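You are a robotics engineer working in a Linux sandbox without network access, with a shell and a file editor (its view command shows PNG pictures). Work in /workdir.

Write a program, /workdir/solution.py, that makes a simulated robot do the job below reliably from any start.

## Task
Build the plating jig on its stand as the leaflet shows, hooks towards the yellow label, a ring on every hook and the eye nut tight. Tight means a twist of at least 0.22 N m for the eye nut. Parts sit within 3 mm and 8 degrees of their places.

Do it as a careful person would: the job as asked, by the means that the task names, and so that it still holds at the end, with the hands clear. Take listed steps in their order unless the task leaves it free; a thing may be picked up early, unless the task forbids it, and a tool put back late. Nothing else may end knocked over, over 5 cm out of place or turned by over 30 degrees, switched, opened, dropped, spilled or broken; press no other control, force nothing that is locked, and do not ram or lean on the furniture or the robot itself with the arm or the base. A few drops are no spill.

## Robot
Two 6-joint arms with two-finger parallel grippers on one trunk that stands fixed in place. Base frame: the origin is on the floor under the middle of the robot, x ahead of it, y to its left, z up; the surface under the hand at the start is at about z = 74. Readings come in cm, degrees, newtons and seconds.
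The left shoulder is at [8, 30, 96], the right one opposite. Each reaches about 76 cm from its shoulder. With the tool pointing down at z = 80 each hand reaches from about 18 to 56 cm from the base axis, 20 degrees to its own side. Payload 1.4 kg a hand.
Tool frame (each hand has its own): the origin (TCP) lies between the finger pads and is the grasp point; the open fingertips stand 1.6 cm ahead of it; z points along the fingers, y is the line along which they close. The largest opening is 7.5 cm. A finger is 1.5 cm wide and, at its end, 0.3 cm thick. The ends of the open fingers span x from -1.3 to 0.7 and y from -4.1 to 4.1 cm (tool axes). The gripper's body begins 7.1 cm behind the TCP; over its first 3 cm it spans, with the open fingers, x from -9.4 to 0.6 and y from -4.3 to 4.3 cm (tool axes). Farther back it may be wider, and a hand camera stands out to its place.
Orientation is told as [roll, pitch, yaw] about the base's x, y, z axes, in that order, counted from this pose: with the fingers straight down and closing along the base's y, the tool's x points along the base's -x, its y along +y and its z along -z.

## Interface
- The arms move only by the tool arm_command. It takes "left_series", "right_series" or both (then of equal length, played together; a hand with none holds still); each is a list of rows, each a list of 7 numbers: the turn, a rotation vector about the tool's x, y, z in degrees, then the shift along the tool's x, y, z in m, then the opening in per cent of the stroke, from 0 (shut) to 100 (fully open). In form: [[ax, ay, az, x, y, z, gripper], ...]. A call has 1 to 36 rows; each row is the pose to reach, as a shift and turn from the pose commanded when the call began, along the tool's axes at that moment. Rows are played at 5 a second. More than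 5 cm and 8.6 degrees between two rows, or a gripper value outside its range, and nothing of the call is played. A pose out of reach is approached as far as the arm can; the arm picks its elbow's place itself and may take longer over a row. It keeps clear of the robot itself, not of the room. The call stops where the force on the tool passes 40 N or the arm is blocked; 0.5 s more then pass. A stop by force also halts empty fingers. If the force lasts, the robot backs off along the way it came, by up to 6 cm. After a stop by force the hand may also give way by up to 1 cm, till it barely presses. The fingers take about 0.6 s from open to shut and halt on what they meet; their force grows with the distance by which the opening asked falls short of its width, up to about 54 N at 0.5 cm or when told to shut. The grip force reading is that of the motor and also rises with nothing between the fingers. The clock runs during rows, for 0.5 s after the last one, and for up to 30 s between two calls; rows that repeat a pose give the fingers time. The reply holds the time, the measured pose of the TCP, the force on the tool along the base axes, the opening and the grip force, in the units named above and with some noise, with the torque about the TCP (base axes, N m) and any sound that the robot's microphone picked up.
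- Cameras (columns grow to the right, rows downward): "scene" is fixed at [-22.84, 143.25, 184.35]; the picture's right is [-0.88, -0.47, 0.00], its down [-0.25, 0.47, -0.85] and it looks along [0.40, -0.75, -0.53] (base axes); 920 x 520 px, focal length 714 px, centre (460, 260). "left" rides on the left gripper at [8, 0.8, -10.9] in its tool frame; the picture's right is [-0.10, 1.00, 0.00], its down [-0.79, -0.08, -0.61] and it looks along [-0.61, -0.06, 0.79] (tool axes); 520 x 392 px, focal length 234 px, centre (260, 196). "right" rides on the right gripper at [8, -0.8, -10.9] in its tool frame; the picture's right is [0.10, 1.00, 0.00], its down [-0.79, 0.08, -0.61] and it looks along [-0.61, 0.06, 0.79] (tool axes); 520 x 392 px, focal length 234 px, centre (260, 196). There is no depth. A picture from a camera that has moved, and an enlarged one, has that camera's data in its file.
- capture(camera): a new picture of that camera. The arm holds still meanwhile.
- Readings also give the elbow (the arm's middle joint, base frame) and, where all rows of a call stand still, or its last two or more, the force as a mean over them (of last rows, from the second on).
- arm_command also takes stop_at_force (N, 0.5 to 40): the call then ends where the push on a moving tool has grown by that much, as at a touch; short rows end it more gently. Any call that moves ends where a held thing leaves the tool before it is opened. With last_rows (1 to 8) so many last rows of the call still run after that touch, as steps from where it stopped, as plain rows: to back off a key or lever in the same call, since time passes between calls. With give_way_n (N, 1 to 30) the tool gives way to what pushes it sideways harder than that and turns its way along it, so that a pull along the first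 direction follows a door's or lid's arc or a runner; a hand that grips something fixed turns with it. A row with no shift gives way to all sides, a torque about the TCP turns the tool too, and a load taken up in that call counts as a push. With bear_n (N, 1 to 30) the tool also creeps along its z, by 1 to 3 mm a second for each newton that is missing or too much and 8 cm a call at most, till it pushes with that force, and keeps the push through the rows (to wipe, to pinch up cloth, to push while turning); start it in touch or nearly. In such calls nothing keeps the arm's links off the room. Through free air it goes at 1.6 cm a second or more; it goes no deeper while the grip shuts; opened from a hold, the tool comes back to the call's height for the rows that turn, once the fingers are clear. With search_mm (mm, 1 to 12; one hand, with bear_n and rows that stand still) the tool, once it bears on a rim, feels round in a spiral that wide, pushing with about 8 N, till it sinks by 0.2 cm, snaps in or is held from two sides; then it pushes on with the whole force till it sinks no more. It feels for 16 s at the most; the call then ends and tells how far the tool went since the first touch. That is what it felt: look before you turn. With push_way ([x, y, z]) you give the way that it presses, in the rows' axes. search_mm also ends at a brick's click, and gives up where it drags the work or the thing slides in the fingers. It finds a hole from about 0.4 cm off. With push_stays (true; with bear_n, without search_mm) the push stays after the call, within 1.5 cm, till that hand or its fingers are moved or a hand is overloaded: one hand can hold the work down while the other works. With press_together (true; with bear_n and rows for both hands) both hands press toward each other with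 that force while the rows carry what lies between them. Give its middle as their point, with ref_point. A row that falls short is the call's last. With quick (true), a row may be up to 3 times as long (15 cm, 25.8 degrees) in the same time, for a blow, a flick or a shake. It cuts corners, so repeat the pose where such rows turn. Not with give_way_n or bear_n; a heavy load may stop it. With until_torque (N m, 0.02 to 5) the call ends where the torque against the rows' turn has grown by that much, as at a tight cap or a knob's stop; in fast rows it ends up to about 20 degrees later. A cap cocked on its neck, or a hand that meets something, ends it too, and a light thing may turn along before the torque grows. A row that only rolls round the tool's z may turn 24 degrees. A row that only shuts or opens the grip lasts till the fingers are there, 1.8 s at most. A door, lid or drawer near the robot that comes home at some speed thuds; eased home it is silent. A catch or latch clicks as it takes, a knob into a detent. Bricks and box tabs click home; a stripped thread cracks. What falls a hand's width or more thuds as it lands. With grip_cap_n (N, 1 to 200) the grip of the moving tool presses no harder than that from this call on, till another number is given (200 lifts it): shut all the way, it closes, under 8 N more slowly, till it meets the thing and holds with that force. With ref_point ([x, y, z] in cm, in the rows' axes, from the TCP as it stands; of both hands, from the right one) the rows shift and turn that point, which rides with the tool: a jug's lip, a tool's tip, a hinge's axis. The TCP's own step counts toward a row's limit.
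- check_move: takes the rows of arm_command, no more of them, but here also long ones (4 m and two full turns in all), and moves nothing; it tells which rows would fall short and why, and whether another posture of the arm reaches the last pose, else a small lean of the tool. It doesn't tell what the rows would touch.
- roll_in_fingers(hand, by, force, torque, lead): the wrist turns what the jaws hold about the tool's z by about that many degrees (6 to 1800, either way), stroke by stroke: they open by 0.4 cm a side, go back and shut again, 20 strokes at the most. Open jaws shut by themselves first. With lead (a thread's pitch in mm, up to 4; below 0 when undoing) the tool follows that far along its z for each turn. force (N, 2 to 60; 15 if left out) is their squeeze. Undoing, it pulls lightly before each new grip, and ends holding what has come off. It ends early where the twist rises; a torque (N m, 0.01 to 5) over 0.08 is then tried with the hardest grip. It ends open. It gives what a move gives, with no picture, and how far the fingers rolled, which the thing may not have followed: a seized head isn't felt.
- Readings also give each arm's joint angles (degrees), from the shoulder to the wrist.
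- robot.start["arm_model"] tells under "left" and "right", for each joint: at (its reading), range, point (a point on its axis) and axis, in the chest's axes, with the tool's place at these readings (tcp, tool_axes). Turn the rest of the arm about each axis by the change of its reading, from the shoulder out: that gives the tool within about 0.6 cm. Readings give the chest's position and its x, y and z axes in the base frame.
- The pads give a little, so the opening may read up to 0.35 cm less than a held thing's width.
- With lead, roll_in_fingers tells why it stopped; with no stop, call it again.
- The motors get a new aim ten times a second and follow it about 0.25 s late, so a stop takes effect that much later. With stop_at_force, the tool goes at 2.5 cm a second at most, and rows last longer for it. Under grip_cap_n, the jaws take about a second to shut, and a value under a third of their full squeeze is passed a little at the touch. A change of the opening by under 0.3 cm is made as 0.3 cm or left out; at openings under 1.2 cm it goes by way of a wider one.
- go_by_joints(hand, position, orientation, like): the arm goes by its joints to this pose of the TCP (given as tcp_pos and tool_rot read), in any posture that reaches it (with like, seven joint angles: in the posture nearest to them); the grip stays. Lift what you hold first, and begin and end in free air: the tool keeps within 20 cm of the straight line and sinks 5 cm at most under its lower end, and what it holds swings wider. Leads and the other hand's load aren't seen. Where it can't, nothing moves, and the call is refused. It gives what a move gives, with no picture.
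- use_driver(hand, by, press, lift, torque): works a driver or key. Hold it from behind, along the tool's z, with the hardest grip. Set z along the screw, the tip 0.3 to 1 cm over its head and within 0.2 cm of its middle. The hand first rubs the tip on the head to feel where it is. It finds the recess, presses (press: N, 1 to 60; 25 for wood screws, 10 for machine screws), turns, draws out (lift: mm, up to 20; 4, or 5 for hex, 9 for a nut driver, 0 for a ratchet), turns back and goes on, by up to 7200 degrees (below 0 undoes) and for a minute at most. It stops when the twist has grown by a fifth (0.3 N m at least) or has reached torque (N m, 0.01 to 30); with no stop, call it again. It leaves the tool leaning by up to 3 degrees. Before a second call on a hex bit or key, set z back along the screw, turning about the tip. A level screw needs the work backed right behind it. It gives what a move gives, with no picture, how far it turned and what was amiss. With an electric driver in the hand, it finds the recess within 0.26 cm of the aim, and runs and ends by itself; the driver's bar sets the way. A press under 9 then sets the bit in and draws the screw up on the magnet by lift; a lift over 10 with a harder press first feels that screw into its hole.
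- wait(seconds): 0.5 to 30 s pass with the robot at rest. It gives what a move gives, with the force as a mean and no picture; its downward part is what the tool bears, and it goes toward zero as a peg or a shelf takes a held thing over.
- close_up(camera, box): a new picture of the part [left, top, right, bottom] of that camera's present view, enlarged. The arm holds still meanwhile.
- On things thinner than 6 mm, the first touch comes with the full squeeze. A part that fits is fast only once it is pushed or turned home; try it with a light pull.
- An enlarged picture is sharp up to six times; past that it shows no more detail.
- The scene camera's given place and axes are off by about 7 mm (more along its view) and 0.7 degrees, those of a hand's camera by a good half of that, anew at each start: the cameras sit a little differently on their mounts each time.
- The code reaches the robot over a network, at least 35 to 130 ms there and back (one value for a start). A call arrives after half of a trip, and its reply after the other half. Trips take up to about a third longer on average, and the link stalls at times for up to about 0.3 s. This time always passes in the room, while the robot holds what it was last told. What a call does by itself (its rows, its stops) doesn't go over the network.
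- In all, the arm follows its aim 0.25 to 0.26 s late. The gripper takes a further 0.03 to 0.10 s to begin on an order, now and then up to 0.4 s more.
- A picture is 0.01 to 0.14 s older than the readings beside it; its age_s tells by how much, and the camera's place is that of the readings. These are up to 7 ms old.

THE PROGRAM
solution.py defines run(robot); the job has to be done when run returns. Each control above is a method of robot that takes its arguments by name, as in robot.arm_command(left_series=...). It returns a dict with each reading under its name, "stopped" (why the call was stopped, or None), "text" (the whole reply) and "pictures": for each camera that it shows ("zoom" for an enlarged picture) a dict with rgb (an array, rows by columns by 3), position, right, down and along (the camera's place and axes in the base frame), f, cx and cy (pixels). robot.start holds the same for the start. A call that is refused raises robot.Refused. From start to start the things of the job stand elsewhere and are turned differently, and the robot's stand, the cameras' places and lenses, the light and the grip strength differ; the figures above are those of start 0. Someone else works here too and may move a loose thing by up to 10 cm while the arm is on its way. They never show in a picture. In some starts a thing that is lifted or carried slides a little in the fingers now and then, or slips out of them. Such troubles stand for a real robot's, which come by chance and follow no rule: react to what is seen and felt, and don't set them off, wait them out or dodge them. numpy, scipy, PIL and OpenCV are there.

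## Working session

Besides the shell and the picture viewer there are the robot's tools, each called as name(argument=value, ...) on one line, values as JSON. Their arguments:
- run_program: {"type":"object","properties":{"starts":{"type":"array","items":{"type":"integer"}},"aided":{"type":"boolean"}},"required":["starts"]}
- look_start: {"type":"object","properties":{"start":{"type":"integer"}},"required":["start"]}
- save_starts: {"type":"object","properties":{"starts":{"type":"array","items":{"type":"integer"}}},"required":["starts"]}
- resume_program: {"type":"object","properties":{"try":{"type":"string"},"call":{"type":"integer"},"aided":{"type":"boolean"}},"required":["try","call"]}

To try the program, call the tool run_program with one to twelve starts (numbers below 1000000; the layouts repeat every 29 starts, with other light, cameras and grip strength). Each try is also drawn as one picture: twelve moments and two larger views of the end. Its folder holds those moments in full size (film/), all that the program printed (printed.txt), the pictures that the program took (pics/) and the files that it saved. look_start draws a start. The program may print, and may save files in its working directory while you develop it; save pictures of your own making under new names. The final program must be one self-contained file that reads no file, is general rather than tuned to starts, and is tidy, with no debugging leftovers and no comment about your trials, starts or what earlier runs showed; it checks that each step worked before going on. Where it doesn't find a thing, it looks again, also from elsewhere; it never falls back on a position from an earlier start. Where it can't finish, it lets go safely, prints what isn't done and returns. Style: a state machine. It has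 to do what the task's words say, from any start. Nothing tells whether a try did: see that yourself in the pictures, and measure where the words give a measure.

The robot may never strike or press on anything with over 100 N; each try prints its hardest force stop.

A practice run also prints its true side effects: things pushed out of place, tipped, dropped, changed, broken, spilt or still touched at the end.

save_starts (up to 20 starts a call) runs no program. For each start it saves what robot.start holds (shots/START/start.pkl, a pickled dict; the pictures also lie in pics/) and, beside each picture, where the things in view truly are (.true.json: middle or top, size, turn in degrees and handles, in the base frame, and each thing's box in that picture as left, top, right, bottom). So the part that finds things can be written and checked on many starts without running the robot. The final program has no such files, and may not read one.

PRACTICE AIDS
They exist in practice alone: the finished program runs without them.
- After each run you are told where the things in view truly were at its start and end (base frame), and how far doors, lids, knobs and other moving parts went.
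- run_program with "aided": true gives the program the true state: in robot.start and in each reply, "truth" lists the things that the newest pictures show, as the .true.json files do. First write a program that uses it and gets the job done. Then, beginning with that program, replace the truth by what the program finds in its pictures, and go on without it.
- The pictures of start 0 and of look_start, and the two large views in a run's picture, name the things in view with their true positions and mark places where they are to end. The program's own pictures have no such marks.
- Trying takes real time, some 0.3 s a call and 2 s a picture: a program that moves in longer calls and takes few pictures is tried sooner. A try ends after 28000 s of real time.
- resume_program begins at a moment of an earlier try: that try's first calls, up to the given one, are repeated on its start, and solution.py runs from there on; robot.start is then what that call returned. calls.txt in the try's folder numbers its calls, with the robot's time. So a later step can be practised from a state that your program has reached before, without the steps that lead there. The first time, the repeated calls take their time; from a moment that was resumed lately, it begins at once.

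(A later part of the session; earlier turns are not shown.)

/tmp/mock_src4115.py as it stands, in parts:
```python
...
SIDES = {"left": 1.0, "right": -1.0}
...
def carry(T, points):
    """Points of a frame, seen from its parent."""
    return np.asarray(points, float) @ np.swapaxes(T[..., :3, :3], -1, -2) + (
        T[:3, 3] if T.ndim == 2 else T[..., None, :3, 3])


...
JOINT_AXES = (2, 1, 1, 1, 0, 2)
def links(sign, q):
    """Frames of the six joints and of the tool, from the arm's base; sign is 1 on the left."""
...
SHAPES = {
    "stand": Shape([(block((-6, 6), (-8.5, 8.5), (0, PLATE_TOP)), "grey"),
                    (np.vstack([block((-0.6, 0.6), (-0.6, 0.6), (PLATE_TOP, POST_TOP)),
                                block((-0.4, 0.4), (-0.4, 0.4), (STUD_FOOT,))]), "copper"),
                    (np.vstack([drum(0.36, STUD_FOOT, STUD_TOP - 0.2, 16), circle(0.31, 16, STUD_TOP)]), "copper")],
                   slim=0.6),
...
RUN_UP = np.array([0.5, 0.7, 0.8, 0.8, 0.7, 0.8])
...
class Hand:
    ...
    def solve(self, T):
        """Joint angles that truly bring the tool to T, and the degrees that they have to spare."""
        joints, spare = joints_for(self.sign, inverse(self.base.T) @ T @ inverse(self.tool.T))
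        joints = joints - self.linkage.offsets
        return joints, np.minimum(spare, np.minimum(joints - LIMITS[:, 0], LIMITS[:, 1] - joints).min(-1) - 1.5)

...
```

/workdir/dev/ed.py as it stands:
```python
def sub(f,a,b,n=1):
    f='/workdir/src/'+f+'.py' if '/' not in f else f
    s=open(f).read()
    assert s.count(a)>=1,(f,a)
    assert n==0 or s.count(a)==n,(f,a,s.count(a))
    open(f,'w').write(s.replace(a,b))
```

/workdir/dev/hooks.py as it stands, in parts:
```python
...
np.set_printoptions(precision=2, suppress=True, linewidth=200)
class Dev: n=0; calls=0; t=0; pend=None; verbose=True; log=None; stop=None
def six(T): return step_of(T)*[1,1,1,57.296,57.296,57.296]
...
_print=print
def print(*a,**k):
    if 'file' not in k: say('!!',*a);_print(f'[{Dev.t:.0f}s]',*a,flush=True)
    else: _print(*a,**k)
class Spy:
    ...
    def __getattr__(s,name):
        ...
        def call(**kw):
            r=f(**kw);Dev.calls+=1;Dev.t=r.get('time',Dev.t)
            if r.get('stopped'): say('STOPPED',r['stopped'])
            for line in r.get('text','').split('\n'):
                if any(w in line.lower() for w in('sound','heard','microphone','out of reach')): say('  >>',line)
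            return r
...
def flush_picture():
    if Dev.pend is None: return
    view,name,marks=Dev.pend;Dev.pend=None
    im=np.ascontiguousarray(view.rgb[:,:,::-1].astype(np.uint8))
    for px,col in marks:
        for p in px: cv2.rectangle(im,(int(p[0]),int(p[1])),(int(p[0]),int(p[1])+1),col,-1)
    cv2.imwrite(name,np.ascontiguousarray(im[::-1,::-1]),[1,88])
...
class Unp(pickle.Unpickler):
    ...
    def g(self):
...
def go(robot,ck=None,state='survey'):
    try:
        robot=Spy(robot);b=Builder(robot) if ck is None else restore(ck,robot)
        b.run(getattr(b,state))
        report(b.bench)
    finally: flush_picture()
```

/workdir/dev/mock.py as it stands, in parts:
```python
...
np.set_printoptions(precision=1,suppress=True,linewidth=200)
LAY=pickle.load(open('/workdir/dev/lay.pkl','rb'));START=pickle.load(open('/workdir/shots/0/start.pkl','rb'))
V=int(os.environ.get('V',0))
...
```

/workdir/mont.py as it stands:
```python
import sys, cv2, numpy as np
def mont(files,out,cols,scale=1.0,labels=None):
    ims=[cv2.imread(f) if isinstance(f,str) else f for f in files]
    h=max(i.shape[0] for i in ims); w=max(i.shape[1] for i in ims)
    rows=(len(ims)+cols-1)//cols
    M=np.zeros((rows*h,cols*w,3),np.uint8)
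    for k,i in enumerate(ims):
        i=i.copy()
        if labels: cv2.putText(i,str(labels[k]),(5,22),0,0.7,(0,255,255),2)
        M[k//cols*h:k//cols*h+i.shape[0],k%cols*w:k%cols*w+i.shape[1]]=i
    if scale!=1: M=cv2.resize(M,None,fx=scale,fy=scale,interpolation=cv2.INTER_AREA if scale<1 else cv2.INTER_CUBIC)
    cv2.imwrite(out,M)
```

```bash
cd /workdir; ls runs/018_start0 | wc -l; grep -n "== " runs/018_start0/log.txt | sed -n '10,34p' | cut -c1-80 | tr '\n' ';'; awk 'NR>230 && NR<270' runs/018_start0/log.txt | cut -c1-170; du -sh runs/018_start0
```

```text
40
166:[285s c134] == reach cpu 5;169:[289s c136] == grasp cpu 5;19M	runs/018_start0
```

```bash
cd /workdir; sed -n '160,185p' runs/018_start0/log.txt | cut -c1-150; wc -l runs/018_start0/log.txt; tail -3 runs/018_start0/log.txt | cut -c1-150; sed -n '136,150p' runs/018_start0/calls.txt | tr '\n' ';'; cat runs/018_start0/printed.txt | head
```

```text
[282s c132]   grip (3.8, 3) 3.85 0.0
[285s c133]   mv l 8 at [56.71  8.7  82.66] miss [ 0.19  0.02 -0.11] 0.5 F [4.0, -2.1, -1.8] w 3.85
[285s c133] == check cpu 5
[285s c134]   p28 l f668 tube ok q0.99 n146 s2 [ 0.37 -0.15  0.29  0.16 -0.02  0.02]
[285s c134] == choose cpu 5
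[285s c134]   plan left bar [38.35 35.09 74.  ] z [ 0.75 -0.15 -0.64] cost 0.20 w 2.8 to [60.4   8.78 81.42]
[285s c134] == reach cpu 5
[289s c135]   mv l 16 at [33.55 35.92 79.06] miss [ 0.15 -0.15  0.56] 0.9 F [2.8, -0.2, -2.6] w 4.85
[289s c136]   p29 l f234 bar ok q0.89 n133 s2 [ 0.23  0.27 -0.07  0.52 -0.08  0.11]
[289s c136] == grasp cpu 5
[292s c137]   mv l 7 at [36.01 36.26 76.93] miss [0.8  0.41 0.23] 1.2 F [-1.6, -0.5, 2.8] w 4.85
[292s c138]   p30 l f234 bar ok q0.80 n117 s3 [-0.07  0.05 -0.13  0.26  0.14 -0.04]
[294s c139]   mv l 6 at [37.12 36.08 76.36] miss [0.86 0.49 0.64] 2.0 F [-1.7, 0.2, 4.4] w 4.85
[296s c140]   mv l 9 at [36.73 35.95 76.  ] miss [0.47 0.37 0.27] 0.7 F [-1.5, 1.0, 3.6] w 4.85
[299s c141]   mv l 9 at [36.71 35.8  75.71] miss [ 0.44  0.21 -0.02] 0.7 F [-2.2, 0.7, 2.8] w 4.85
[302s c142]   mv l 9 at [36.61 35.62 75.95] miss [0.34 0.04 0.22] 0.7 F [-1.9, 0.7, 1.8] w 4.85
[303s c143]   grip (0, 4) 2.74 53.9
[306s c144]   mv l 8 at [36.05 35.49 78.46] miss [-0.54 -0.14 -0.47] 1.5 F [0.1, 0.0, -4.7] w 2.74
[306s c145]   p31 l f234 bar ok q0.70 n125 s3 [-0.    0.01  0.06  0.16  2.16  0.6 ]
[308s c146] STOPPED stopped in row 6 (left hand): the held thing left the tool; the commanded pose is now the measured one
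179 runs/018_start0/log.txt
[306s c144]   mv l 8 at [36.05 35.49 78.46] miss [-0.54 -0.14 -0.47] 1.5 F [0.1, 0.0, -4.7] w 2.74
[306s c145]   p31 l f234 bar ok q0.70 n125 s3 [-0.    0.01  0.06  0.16  2.16  0.6 ]
[308s c146] STOPPED stopped in row 6 (left hand): the held thing left the tool; the commanded pose is now the measured one
136 289.4 s capture;137 291.7 s arm_command;138 291.8 s capture;139 293.9 s arm_command;140 296.5 s arm_command;141 299.1 s arm_command;142 301.7 s arm_command;143 303.4 s arm_command;144 305.8 s arm_command;145 305.9 s capture;146 308.0 s arm_command;147 308.8 s go_by_joints;148 312.9 s arm_command;149 315.3 s arm_command;150 318.7 s arm_command;
```

```bash
cd /workdir; python - <<'E'
import sys;sys.path.insert(0,'/workdir/dev')
from ed import sub
sub('/workdir/dev/hooks.py',"""            r=f(**kw);Dev.calls+=1;""","""            if Dev.t>Dev.limit or Dev.calls>Dev.limit*1.2 or time.process_time()>900: raise OutOfTime()
            r=f(**kw);Dev.calls+=1;""")
sub('/workdir/dev/hooks.py',"class Dev: n=0;","class OutOfTime(BaseException): pass\nimport signal\ndef _alarm(*a): raise OutOfTime()\ntry: signal.signal(signal.SIGVTALRM,_alarm);signal.setitimer(signal.ITIMER_VIRTUAL,900)\nexcept Exception: pass\nclass Dev: limit=1500; n=0;")
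sub('/workdir/dev/hooks.py',"""    finally: flush_picture()""","""    except OutOfTime: _print('OUT OF TIME')
    finally: flush_picture()""")
E
cat > dev/lag.py <<'E'
import sys;sys.path.insert(0,'/workdir/dev')
from mock import *
np.set_printoptions(precision=2)
def load(f):
    out=[];h=open(f,'rb')
    while True:
        try: out.append(pickle.load(h))
        except EOFError: return out
def torques(sign,q,point,link=6):
    L=links(sign,q);p=carry(L[link],point);s=(-sign,1,1,1,sign,sign)
    return np.array([np.cross(T[:3,a],p-T[:3,3])[2]/100*k*(j<link+1) for j,(T,a,k) in enumerate(zip(L,JOINT_AXES,s))])
def data(pat,last=1e9):
    D={}
    for f in sorted(glob.glob(pat+'/moves.pkl')):
        for m in load(f):
            if '018_start0' in f and m['call']>145: break
            if not m['ran']: continue
            m['sign']=SIDES[m['side']];g=m['goals'];m['f']=f
            m['good']=(np.abs(m['joints']-m['before'])>RUN_UP)&(np.abs(g[-1]-g[max(len(g)-5,0)])>RUN_UP*0.7)
            m['hand']=torques(m['sign'],m['joints'],(-4.4,0,-10))
            m['tl']=torques(m['sign'],m['joints'],carry(m['load'][1],SHAPES[m['load'][0]].middle*[0,1,1])) if m['load'] else np.zeros(6)
            D.setdefault((f.split('/')[-2],m['side']),[]).append(m)
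    return D
if __name__=='__main__':
  D=data('runs/018_*')
  for j in range(6):
    print('joint',j+1,'[bias band | hand-gravity  gravity*heading | tube bar] rms')
    for k,ms in D.items():
        ms=[m for m in ms if m['good'][j] and m['free']]
        if k[1]=='right' and j not in(1,3): continue
        y=np.array([m['aim'][j]-m['joints'][j] for m in ms])
        X=np.array([[1,m['heading'][j],m['hand'][j],abs(m['hand'][j])*m['heading'][j]]+[m['tl'][j]*(m['load'] is not None and m['load'][0]==kk) for kk in('tube','bar')] for m in ms])
        c=np.linalg.solve(X.T@X+np.diag([1e-6,1e-6,1e-3,1e-3,1e-4,1e-4]),X.T@y)
        X2=X[:,[0,1,4,5]];c2=np.linalg.solve(X2.T@X2+1e-4*np.eye(4),X2.T@y)
        print('  ',k[0][4:],k[1][0],len(y),c,'%.2f'%np.std(y-X@c),'| simple',c2,'%.2f'%np.std(y-X2@c2))
E
OMP_NUM_THREADS=1 python dev/lag.py
```

```text
joint 1 [bias band | hand-gravity  gravity*heading | tube bar] rms
   start0 l 39 [-0.11  0.56  0.    0.    0.    0.  ] 0.27 | simple [-0.11  0.56  0.    0.  ] 0.27
   start15 l 53 [0.08 0.65 0.   0.   0.   0.  ] 0.18 | simple [0.08 0.65 0.   0.  ] 0.18
   start20 l 53 [-0.11  0.63  0.    0.    0.    0.  ] 0.16 | simple [-0.11  0.63  0.    0.  ] 0.16
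   start23 l 53 [0.   0.73 0.   0.   0.   0.  ] 0.17 | simple [0.   0.73 0.   0.  ] 0.17
joint 2 [bias band | hand-gravity  gravity*heading | tube bar] rms
   start0 l 48 [ 0.14 -0.34  0.79  4.28  0.24  3.46] 0.21 | simple [0.01 1.15 0.51 2.04] 0.46
   start0 r 26 [0.23 0.09 1.44 3.43 0.   0.  ] 0.21 | simple [0.01 1.07 0.   0.  ] 0.38
   start15 l 72 [-0.14 -0.15  0.38  4.3   0.15  1.2 ] 0.17 | simple [-0.05  1.26  0.29  1.68] 0.40
   start15 r 29 [0.07 0.11 0.78 3.4  0.   0.  ] 0.13 | simple [0.01 1.3  0.   0.  ] 0.47
   start20 l 68 [-0.11 -0.45  0.24  4.61  0.29  1.29] 0.21 | simple [-0.06  1.12  0.19  1.31] 0.48
   start20 r 29 [-0.03 -0.32  0.48  4.52  0.    0.  ] 0.12 | simple [0.08 0.93 0.   0.  ] 0.38
   start23 l 71 [-0.01 -0.09  0.74  4.04  0.34  1.45] 0.18 | simple [-0.15  1.28  0.44  1.66] 0.39
   start23 r 25 [ 0.17 -0.08  1.    3.88  0.    0.  ] 0.16 | simple [0.12 1.24 0.   0.  ] 0.52
joint 3 [bias band | hand-gravity  gravity*heading | tube bar] rms
   start0 l 56 [-0.3  -0.24 -0.79  4.29  0.82  0.  ] 0.28 | simple [-0.06  1.03  0.94  0.  ] 0.33
   start15 l 80 [-0.2   0.43 -0.07  2.13  0.29  1.06] 0.25 | simple [-0.21  1.09  0.24  0.98] 0.26
   start20 l 77 [-0.22  0.72  0.16  1.49  0.15  1.1 ] 0.28 | simple [-0.26  1.18  0.2   1.15] 0.29
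   start23 l 80 [-0.13  0.44  0.06  2.18 -0.23  1.04] 0.26 | simple [-0.17  1.11 -0.34  0.97] 0.28
joint 4 [bias band | hand-gravity  gravity*heading | tube bar] rms
   start0 l 57 [-0.13  0.64  0.68  4.41 -0.38  4.26] 0.24 | simple [-0.22  0.95 -0.7   3.42] 0.26
   start0 r 27 [0.27 0.73 3.16 6.77 0.   0.  ] 0.27 | simple [0.05 1.16 0.   0.  ] 0.35
   start15 l 81 [0.25 0.92 2.82 2.46 0.93 9.88] 0.26 | simple [ 0.04  1.13  1.42 10.54] 0.28
   start15 r 31 [-0.15  0.99  1.07  0.84  0.    0.  ] 0.46 | simple [-0.23  1.05  0.    0.  ] 0.46
   start20 l 79 [ 0.04  0.86 -0.04  3.45  0.61  9.75] 0.26 | simple [0.01 1.14 0.49 9.59] 0.28
   start20 r 30 [0.09 0.69 1.12 5.47 0.   0.  ] 0.26 | simple [-0.04  1.12  0.    0.  ] 0.30
   start23 l 79 [-0.05  0.74  0.46  2.75  2.52  8.11] 0.29 | simple [-0.11  0.95  2.43  7.97] 0.29
   start23 r 29 [0.01 0.82 1.62 4.21 0.   0.  ] 0.21 | simple [-0.17  1.18  0.    0.  ] 0.23
joint 5 [bias band | hand-gravity  gravity*heading | tube bar] rms
   start0 l 33 [-0.12  0.64  6.4   9.53 -1.06  0.  ] 0.35 | simple [-0.15  0.86  2.29  0.  ] 0.40
   start15 l 42 [ 0.06  0.71  2.28  6.34  4.12 12.01] 0.17 | simple [ 0.07  0.81  6.05 13.95] 0.19
   start20 l 47 [-0.09  0.79 13.27  2.8  -3.7   9.65] 0.20 | simple [-0.08  0.85  2.42 15.74] 0.25
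   start23 l 42 [ 0.04  0.87  6.51  7.02  0.41 10.09] 0.18 | simple [ 0.01  1.02  5.56 13.49] 0.24
joint 6 [bias band | hand-gravity  gravity*heading | tube bar] rms
   start0 l 35 [-0.13  1.05 -0.    0.   -8.21  0.  ] 0.41 | simple [-0.13  1.05 -8.21  0.  ] 0.41
   start15 l 45 [0.08 0.88 0.   0.   2.8  5.06] 0.33 | simple [0.08 0.88 2.8  5.06] 0.33
   start20 l 50 [-0.09  0.98 -0.   -0.   -5.03 -6.62] 0.20 | simple [-0.09  0.98 -5.03 -6.62] 0.20
   start23 l 47 [  0.02   0.82  -0.     0.    11.55 -17.37] 0.19 | simple [  0.02   0.82  11.55 -17.37] 0.19
```

```bash
cd /workdir; cat > /tmp/k2.py <<'E'
import sys;sys.path.insert(0,'/workdir/dev')
from lag import *
from scipy.optimize import least_squares
D=data('runs/018_*');keys=list(D)
C=np.array([.716]*3+[5.73]*3);W={'tube':.25,'bar':1.66}
M=[dict(m,k=i) for i,k in enumerate(keys) for m in D[k] if m['free']]
for m in M:
    s,q=m['sign'],m['joints']
    m['L']=np.array([torques(s,q,(0,0,0),6),torques(s,q,(-4.4,0,-16.63),6),torques(s,q,(0,0,0),3)*(np.arange(6)<3),torques(s,q,(0,0,0),2)*(np.arange(6)<2),torques(s,q,(10,0,0),6)-torques(s,q,(0,0,0),6)])
L=np.array([m['L'] for m in M]);K=np.array([m['k'] for m in M]);H=np.array([m['heading'] for m in M]);G=np.array([m['good'] for m in M])
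Y=np.array([m['aim']-m['joints'] for m in M]);TL=np.array([m['tl']*(W[m['load'][0]] if m['load'] else 0) for m in M])
n=len(keys)
def model(p):
    ms=np.r_[p[:4],p[4]];a=p[5:11];fr=p[11];w=p[12];bias=p[13:13+6*n].reshape(n,6);sc=p[13+6*n:13+12*n].reshape(n,6);e=p[13+12*n:]
    g=np.einsum('nij,i->nj',L,ms)
    return bias[K]+H*(1+sc[K])*(a+fr*C*np.abs(g+w*TL))+C*(w*TL+e[K][:,None]*g),bias,sc,e
def res(p):
    y,bias,sc,e=model(p)
    return np.r_[((y-Y)*G).ravel(),sc.ravel()*1.0,bias.ravel()*.5,e*2,(p[11]-.2)*30]
p0=np.r_[2,8,5,5,0,[.6]*6,.2,1,np.zeros(13*n)]
r=least_squares(res,p0,loss='soft_l1',f_scale=.25);p=r.x
y,bias,sc,e=model(p);print('masses(tcp,swing,wrist,elbow,x)',p[:5],'a',p[5:11],'fr',p[11],'w',p[12]);print('bias sd',bias.std(0),bias.mean(0),'scale sd',sc.std(0));print(sc);print('e',e)
print('rms',[round(np.std((y-Y)[G[:,j],j]),2) for j in range(6)],'mad',[round(1.48*np.median(np.abs(y-Y)[G[:,j],j]),2) for j in range(6)])
long=np.array([len(m['goals'])>9 for m in M])
for nm,sel in(('long',long),('short',~long)): print(nm,'resid*heading',[round(np.mean(((Y-y)*H)[G[:,j]&sel,j]),2) for j in range(6)],[round(np.std(((Y-y)*H)[G[:,j]&sel,j]),2) for j in range(6)])
goal=np.array([m['goals'][-1] for m in M]);bef=np.array([m['before'] for m in M]);J=np.array([m['joints'] for m in M])
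print('non-sliding joints: resid',[round(np.std((Y-y)[~G[:,j],j]),2) for j in range(6)],[round(np.mean(((Y-y)*H)[~G[:,j],j]),2) for j in range(6)])
E
OMP_NUM_THREADS=1 python /tmp/k2.py; for s in 15 20 23; do echo "== $s"; awk '/== thread/{f=1} /== release/{f=0} f' runs/018_start$s/log.txt | grep -v " p[0-9]* .* ok" | cut -c1-210 | tail -22 | grep -v "^left_\|^right_\|^chest\|cpu" ; done | head -60
```

```text
masses(tcp,swing,wrist,elbow,x) [ 4.04 -4.88 20.9   7.05 -1.63] a [0.61 0.26 0.48 0.88 0.79 0.96] fr 0.19720116750991556 w 0.9643777872619969
bias sd [0.06 0.07 0.06 0.09 0.08 0.05] [-0.01 -0.02  0.01  0.04  0.01 -0.04] scale sd [0.1  0.06 0.05 0.08 0.08 0.1 ]
[[-0.12  0.04 -0.1  -0.19 -0.12  0.14]
 [-0.16  0.07 -0.   -0.01 -0.15 -0.16]
 [ 0.08  0.22 -0.08 -0.15 -0.12 -0.06]
 [ 0.    0.1  -0.09 -0.04 -0.07 -0.01]
 [ 0.01  0.04 -0.02 -0.15 -0.06  0.02]
 [ 0.01  0.1  -0.07 -0.09  0.01  0.1 ]
 [ 0.17  0.15 -0.08 -0.25  0.05 -0.16]
 [-0.06  0.12  0.04 -0.07  0.07  0.02]]
e [0.03 0.07 0.03 0.03 0.05 0.05 0.05 0.05]
rms [np.float64(0.27), np.float64(0.19), np.float64(0.3), np.float64(0.29), np.float64(0.23), np.float64(0.3)] mad [np.float64(0.13), np.float64(0.17), np.float64(0.23), np.float64(0.25), np.float64(0.18), np.float64(0.2)]
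long resid*heading [np.float64(-0.02), np.float64(-0.01), np.float64(0.01), np.float64(-0.01), np.float64(0.01), np.float64(0.02)] [np.float64(0.34), np.float64(0.2), np.float64(0.33), np.float64(0.32), np.float64(0.24), np.float64(0.35)]
short resid*heading [np.float64(0.0), np.float64(0.01), np.float64(-0.01), np.float64(-0.01), np.float64(-0.05), np.float64(-0.03)] [np.float64(0.14), np.float64(0.17), np.float64(0.27), np.float64(0.28), np.float64(0.19), np.float64(0.19)]
non-sliding joints: resid [np.float64(0.13), np.float64(0.42), np.float64(0.31), np.float64(0.25), np.float64(0.29), np.float64(0.28)] [np.float64(-0.04), np.float64(-0.18), np.float64(-0.18), np.float64(-0.15), np.float64(-0.12), np.float64(-0.1)]
== 15
left joints allow a turn about the tool's z of: [130.0, -110.0]
the left tool went since the first touch: [0.02, 0.14, -0.41]
[410s c211] sank 0.34669965427350746 [-0.3   0.36  0.85] (np.float64(0.9680926186272532), 9.443845178070307)
[411s c212] anchored [-0.25  0.34  0.95]
[413s c213]   mv l 8 at [46.15 24.56 96.84] miss [-0.07 -0.08 -0.1 ] 0.1 F [-3.2, 1.7, -3.1] w 2.76
[415s c214]   mv l 8 at [46.13 24.6  92.29] miss [-0.06 -0.05  0.01] 0.2 F [-1.0, -0.5, 0.6] w 2.76
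[418s c215]   mv l 9 at [46.16 24.62 87.62] miss [ 0.01 -0.04 -0.01] 0.1 F [-0.3, -0.3, 0.9] w 2.76
[420s c216]   mv l 9 at [46.23 24.63 83.27] miss [ 0.12 -0.04  0.29] 0.9 F [-1.8, -0.6, 3.8] w 2.76
== 20
[280s c152]   mv l 7 at [59.53 14.88 81.16] miss [0.15 0.14 0.79] 1.2 F [1.1, 0.7, 1.4] w 2.67
[283s c153]   mv l 13 at [59.63 14.92 80.74] miss [0.26 0.18 0.38] 0.8 F [1.0, -0.9, 2.0] w 2.67
[377s c192]   mv r 18 at [ 49.68  -3.09 106.33] miss [ 0.03  0.09 -0.46] 0.2 F [-4.6, -1.5, -2.2] w 7.51
[381s c194]   mv l 18 at [ 58.34  14.61 102.02] miss [-0.01 -0.1  -0.19] 0.7 F [4.5, -2.0, 1.3] w 2.75
[384s c195]   mv l 9 at [ 58.34  14.6  102.  ] miss [ 0.03 -0.13 -0.18] 0.5 F [5.6, -3.1, 0.9] w 2.75
[386s c196]   mv l 9 at [ 58.33  14.66 101.99] miss [ 0.02 -0.07 -0.19] 0.4 F [4.1, -2.9, 1.0] w 2.75
[390s c199]   mv l 10 at [ 57.12  14.89 101.91] miss [-0.24  0.13 -0.6 ] 0.7 F [-0.4, 0.1, -5.1] w 2.75
[392s c200]   mv l 9 at [ 57.3   14.89 101.87] miss [-0.05  0.13 -0.54] 0.7 F [4.7, -2.2, -0.2] w 2.75
[395s c201]   mv l 9 at [ 57.33  14.91 102.13] miss [-0.01  0.15 -0.28] 0.6 F [4.9, -3.2, -0.2] w 2.75
[397s c202]   mv l 9 at [ 57.3   14.93 102.26] miss [-0.05  0.16 -0.14] 0.3 F [5.8, -2.9, 0.6] w 2.75
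[400s c205]   mv l 8 at [ 57.46  14.77 101.33] miss [ 0.03 -0.09  0.18] 0.2 F [4.8, -2.1, -0.7] w 2.75
[403s c206]   mv l 9 at [57.57 14.93 99.77] miss [0.14 0.08 0.83] 1.0 F [-0.5, -1.5, 2.4] w 2.75
[406s c207]   mv l 13 at [57.42 14.87 98.75] miss [ 0.    0.05 -0.14] 0.3 F [4.6, -2.4, 0.0] w 2.75
[408s c208]   mv l 4 at [57.42 14.7  97.78] miss [-0.   -0.13  0.52] 0.7 F [0.9, -0.1, 0.2] w 2.75
[411s c209]   mv l 13 at [57.37 14.66 97.21] miss [-0.04 -0.14 -0.02] 0.2 F [2.9, -2.1, -2.0] w 2.75
[413s c210]   mv l 7 at [57.42 14.8  93.39] miss [ 0.01 -0.01  0.78] 0.9 F [1.0, -1.0, 0.2] w 2.75
[417s c211]   mv l 13 at [57.4  14.77 92.36] miss [ 0.   -0.02 -0.22] 0.2 F [4.9, -2.0, -1.3] w 2.75
[419s c212]   mv l 7 at [57.43 14.89 88.57] miss [0.04 0.1  0.63] 0.7 F [0.1, -0.2, 0.4] w 2.75
[422s c213]   mv l 13 at [57.46 14.91 87.86] miss [ 0.07  0.14 -0.07] 0.3 F [3.3, -2.5, -1.4] w 2.75
[424s c214]   mv l 7 at [57.44 14.78 83.91] miss [0.06 0.01 0.63] 0.1 F [0.5, 1.6, 1.4] w 2.75
[428s c215]   mv l 13 at [57.57 14.95 83.54] miss [0.19 0.18 0.26] 1.0 F [2.0, -1.9, 0.6] w 2.75
== 23
[227s c109]   mv r 17 at [ 42.71  -8.75 107.58] miss [ 0.52 -0.2  -0.41] 0.7 F [-1.8, -2.1, -1.3] w 7.5
[229s c111]   mv l 6 at [ 53.32   9.26 105.33] miss [-0.04 -0.12 -0.32] 0.8 F [3.7, -2.8, 1.9] w 2.7
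[231s c114]   mv l 9 at [ 53.15   9.19 104.16] miss [-0.04 -0.03 -0.19] 0.5 F [3.6, -2.7, 1.7] w 2.7
[234s c115]   mv l 9 at [ 53.18   9.28 102.16] miss [0.   0.06 0.03] 0.1 F [0.1, 0.6, 1.8] w 2.7
[236s c116]   mv l 5 at [ 53.18   9.27 100.21] miss [0.01 0.06 0.04] 0.3 F [-0.2, -0.6, 1.0] w 2.7
[238s c117]   mv l 8 at [53.18  9.28 95.28] miss [0.01 0.08 0.03] 0.4 F [0.4, 0.8, 2.1] w 2.7
[240s c118]   mv l 8 at [53.21  9.23 90.47] miss [0.06 0.03 0.17] 0.3 F [1.2, 0.4, 1.4] w 2.7
[243s c119]   mv l 8 at [53.21  9.21 85.63] miss [0.06 0.03 0.27] 0.4 F [1.0, 0.4, 2.8] w 2.7
[245s c120]   mv l 8 at [53.22  9.2  80.67] miss [0.08 0.02 0.24] 0.7 F [1.1, 0.9, 3.2] w 2.7
[331s c158]   mv r 17 at [ 43.48  -8.19 108.01] miss [ 0.31  0.06 -0.57] 0.4 F [-3.2, -0.8, -3.2] w 7.5
[334s c160]   mv l 9 at [ 51.59   9.11 102.01] miss [-0.01 -0.06 -0.18] 0.7 F [5.4, -2.5, 0.4] w 2.75
[336s c163]   mv l 10 at [ 51.44   9.13 100.59] miss [-0.08 -0.12 -0.36] 0.5 F [4.8, -2.6, -0.5] w 2.75
[339s c164]   mv l 8 at [51.42  9.15 98.76] miss [-0.09 -0.09  0.03] 0.4 F [1.3, 0.9, 0.4] w 2.75
[340s c165]   mv l 4 at [51.48  9.16 97.13] miss [-0.03 -0.07  0.09] 0.3 F [0.0, -0.3, 1.1] w 2.75
[343s c166]   mv l 8 at [51.51  9.15 92.57] miss [ 0.01 -0.08  0.17] 0.2 F [1.0, -0.1, 1.0] w 2.75
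[345s c167]   mv l 7 at [51.51  9.17 88.05] miss [ 0.03 -0.06  0.31] 0.6 F [0.8, 0.5, 1.2] w 2.75
[347s c168]   mv l 8 at [51.51  9.15 83.16] miss [ 0.04 -0.07  0.08] 0.2 F [1.0, 0.9, 0.2] w 2.75
```

```bash
cd /workdir; awk '/plan .* large/{f=1} f' runs/017_start20/log.txt | grep -v cpu | head -24 | cut -c1-150; n=$(awk '/plan .* large/{f=1} f' runs/017_start20/log.txt | grep -o " p[0-9]* " | uniq | head -6 | tr -d ' p'); python -c "
from mont import mont
import sys
mont(['runs/017_start20/o%03d.jpg'%int(k) for k in sys.argv[1:]],'v/m.png',3,1.0)
" $n
```

```text
[340s c257]   plan left large ring [56.23 -7.28 77.41] z [ 0.32 -0.68 -0.66] cost 0.06 w 0.44 to [57.85 19.19 80.06]
[347s c258]   mv r 18 at [ 20.68 -37.77 105.23] miss [ 0.04 -0.11  0.05] 1.3 F [1.1, 0.6, 1.7] w 7.51
[351s c259]   mv l 15 at [55.39 -2.9  83.59] miss [ 0.72 -0.44  1.53] 2.8 F [-5.1, 1.7, 0.7] w 2.43
[351s c260]   p123 l f815 large ring ok q0.73 n60 s19 [-1.13 -0.57  0.08 -0.16 -1.02 -1.13]
[353s c261]   mv l 5 at [55.56 -4.62 81.58] miss [ 0.65 -0.41  1.13] 2.4 F [-3.7, 4.0, 0.4] w 2.43
[353s c262]   p124 l f759 large ring ok q0.54 n81 s1 [-0.11 -0.   -0.13  0.07 -0.06 -0.09]
[355s c263]   mv l 6 at [55.82 -5.63 80.36] miss [ 0.41 -0.43  0.93] 1.8 F [-5.0, 4.3, 0.4] w 2.43
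[358s c264]   mv l 9 at [55.84 -5.75 80.44] miss [ 0.36 -0.6   0.98] 2.1 F [-4.1, 4.0, 1.8] w 2.43
[360s c265]   mv l 9 at [55.73 -5.59 79.99] miss [ 0.24 -0.43  0.53] 1.4 F [-5.6, 2.7, 1.2] w 2.43
[363s c266]   mv l 9 at [55.72 -5.44 79.69] miss [ 0.23 -0.28  0.22] 1.0 F [-5.4, 3.3, 1.4] w 2.43
[365s c267]   grip (0, 4) 0.43 54.0
[367s c268]   mv l 6 at [55.62 -5.32 81.34] miss [-0.08  0.17 -1.35] 1.4 F [1.0, -0.5, -2.3] w 0.43
[367s c269]   p125 l f745 large ring ok q0.78 n107 s15 [-0.27  0.17 -0.38  3.66 11.34  0.95]
[372s c270]   mv l 19 at [54.14 17.75 83.68] miss [-0.18  0.13 -0.59] 0.9 F [-1.0, 0.1, -1.8] w 0.43
[372s c271]   p126 l f234 stand ok q0.69 n153 s8 [-0.4   0.25 -0.61  0.27  0.61  0.34]
[372s c271]   p126 l f234 bar ok q0.98 n118 s2 [ 0.03 -0.07  0.13 -0.42 -0.05  0.86]
[372s c272]   p127 l f739 bar ok q0.99 n142 s1 [ 0.01 -0.01  0.01 -0.04 -0.41 -0.02]
[372s c272]   p127 l f739 large ring NO q0.22 n142 s3 [-0.47 -0.4   0.13 -3.24  6.42  3.44]
[372s c272] !! hang: the large ring does not show before its hook
[373s c273]   mv l 2 at [54.19 17.71 84.15] miss [-0.06  0.19 -0.15] 0.3 F [-0.9, 2.2, -1.7] w 0.43
[373s c274]   p128 l f234 stand ok q0.81 n155 s12 [-0.2   0.11 -0.38  0.12  0.36  0.7 ]
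[373s c274]   p128 l f234 bar ok q0.99 n114 s12 [ 0.1  -0.05  0.23 -0.11  0.53 -0.37]
[373s c275]   p129 l f745 bar ok q0.98 n141 s1 [ 0.01 -0.01  0.01  0.05 -0.31  0.04]
[373s c275]   p129 l f745 large ring NO q0.21 n160 s4 [-0.31  0.23  0.01 -3.03  7.64 -0.8 ]
```

View /workdir/v/m.png

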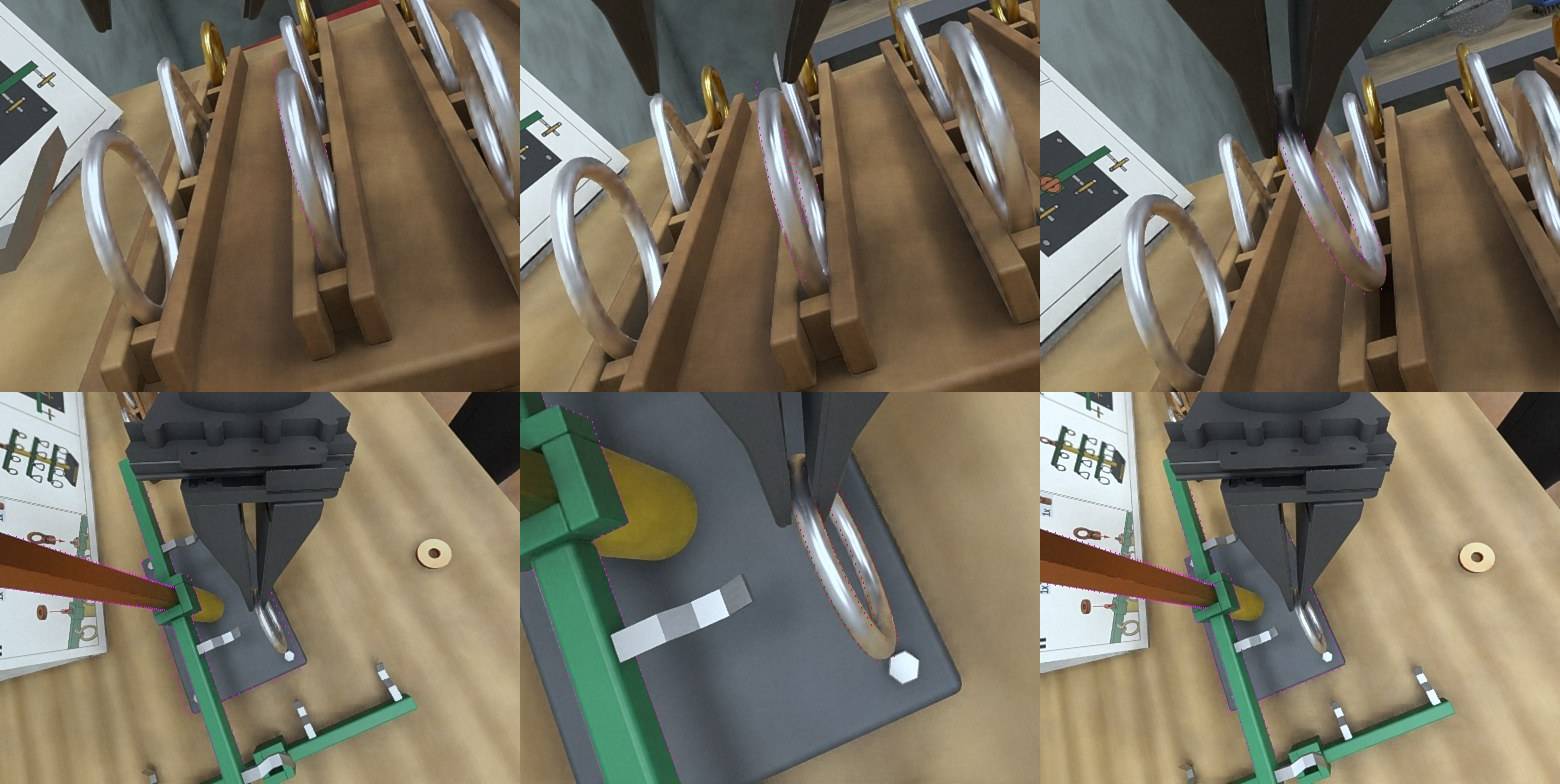

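```bash
cd /workdir; cat >> /tmp/k2.py <<'E'
print('---- simple')
def mom(m,ws): return sum(n*torques(m['sign'],m['joints'],p,l)*(np.arange(6)<(l if l<6 else 6)) for l,p,n in ws)
for ws in ([(2,(0,0,0),7),(3,(0,0,0),20)],[(2,(0,0,0),7),(3,(0,0,0),18),(6,(-4.4,0,-10),2)],[(2,(0,0,0),7),(3,(0,0,0),15),(6,(-4.4,0,-10),5)]):
    g=np.array([mom(m,ws) for m in M]);out=[]
    for j in range(6):
        s=G[:,j];X=np.c_[H[:,j],H[:,j]*np.abs(g[:,j]+TL[:,j]),g[:,j],TL[:,j]][s];y=Y[s,j]
        c=np.linalg.solve(X.T@X+1e-2*np.eye(4),X.T@y);print('  ',j+1,np.round(c,3).tolist(),'%.2f'%np.std(y-X@c),end=';')
    print()
E
OMP_NUM_THREADS=1 python /tmp/k2.py | sed -n '/simple/,$p'
```

```text
---- simple
   1 [0.611, 0.0, 0.0, 0.0] 0.30;   2 [0.301, 0.161, 0.034, 0.875] 0.22;   3 [0.671, 0.096, 0.032, 0.729] 0.31;   4 [1.047, 0.694, 0.0, 5.651] 0.33;   5 [0.903, 1.268, 0.0, 7.349] 0.28;   6 [0.944, -0.773, 0.0, -0.971] 0.32;
   1 [0.611, 0.0, 0.0, 0.0] 0.30;   2 [0.287, 0.159, 0.034, 0.869] 0.21;   3 [0.624, 0.102, 0.031, 0.727] 0.31;   4 [0.902, 0.88, 0.364, 5.278] 0.32;   5 [0.782, 2.724, 3.339, 4.013] 0.25;   6 [0.944, -0.773, -0.0, -0.971] 0.32;
   1 [0.611, 0.0, 0.0, 0.0] 0.30;   2 [0.272, 0.156, 0.033, 0.861] 0.21;   3 [0.561, 0.11, 0.03, 0.724] 0.31;   4 [0.811, 0.622, 0.128, 5.306] 0.31;   5 [0.773, 1.331, 1.282, 5.086] 0.25;   6 [0.944, -0.773, -0.0, -0.971] 0.32;
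```

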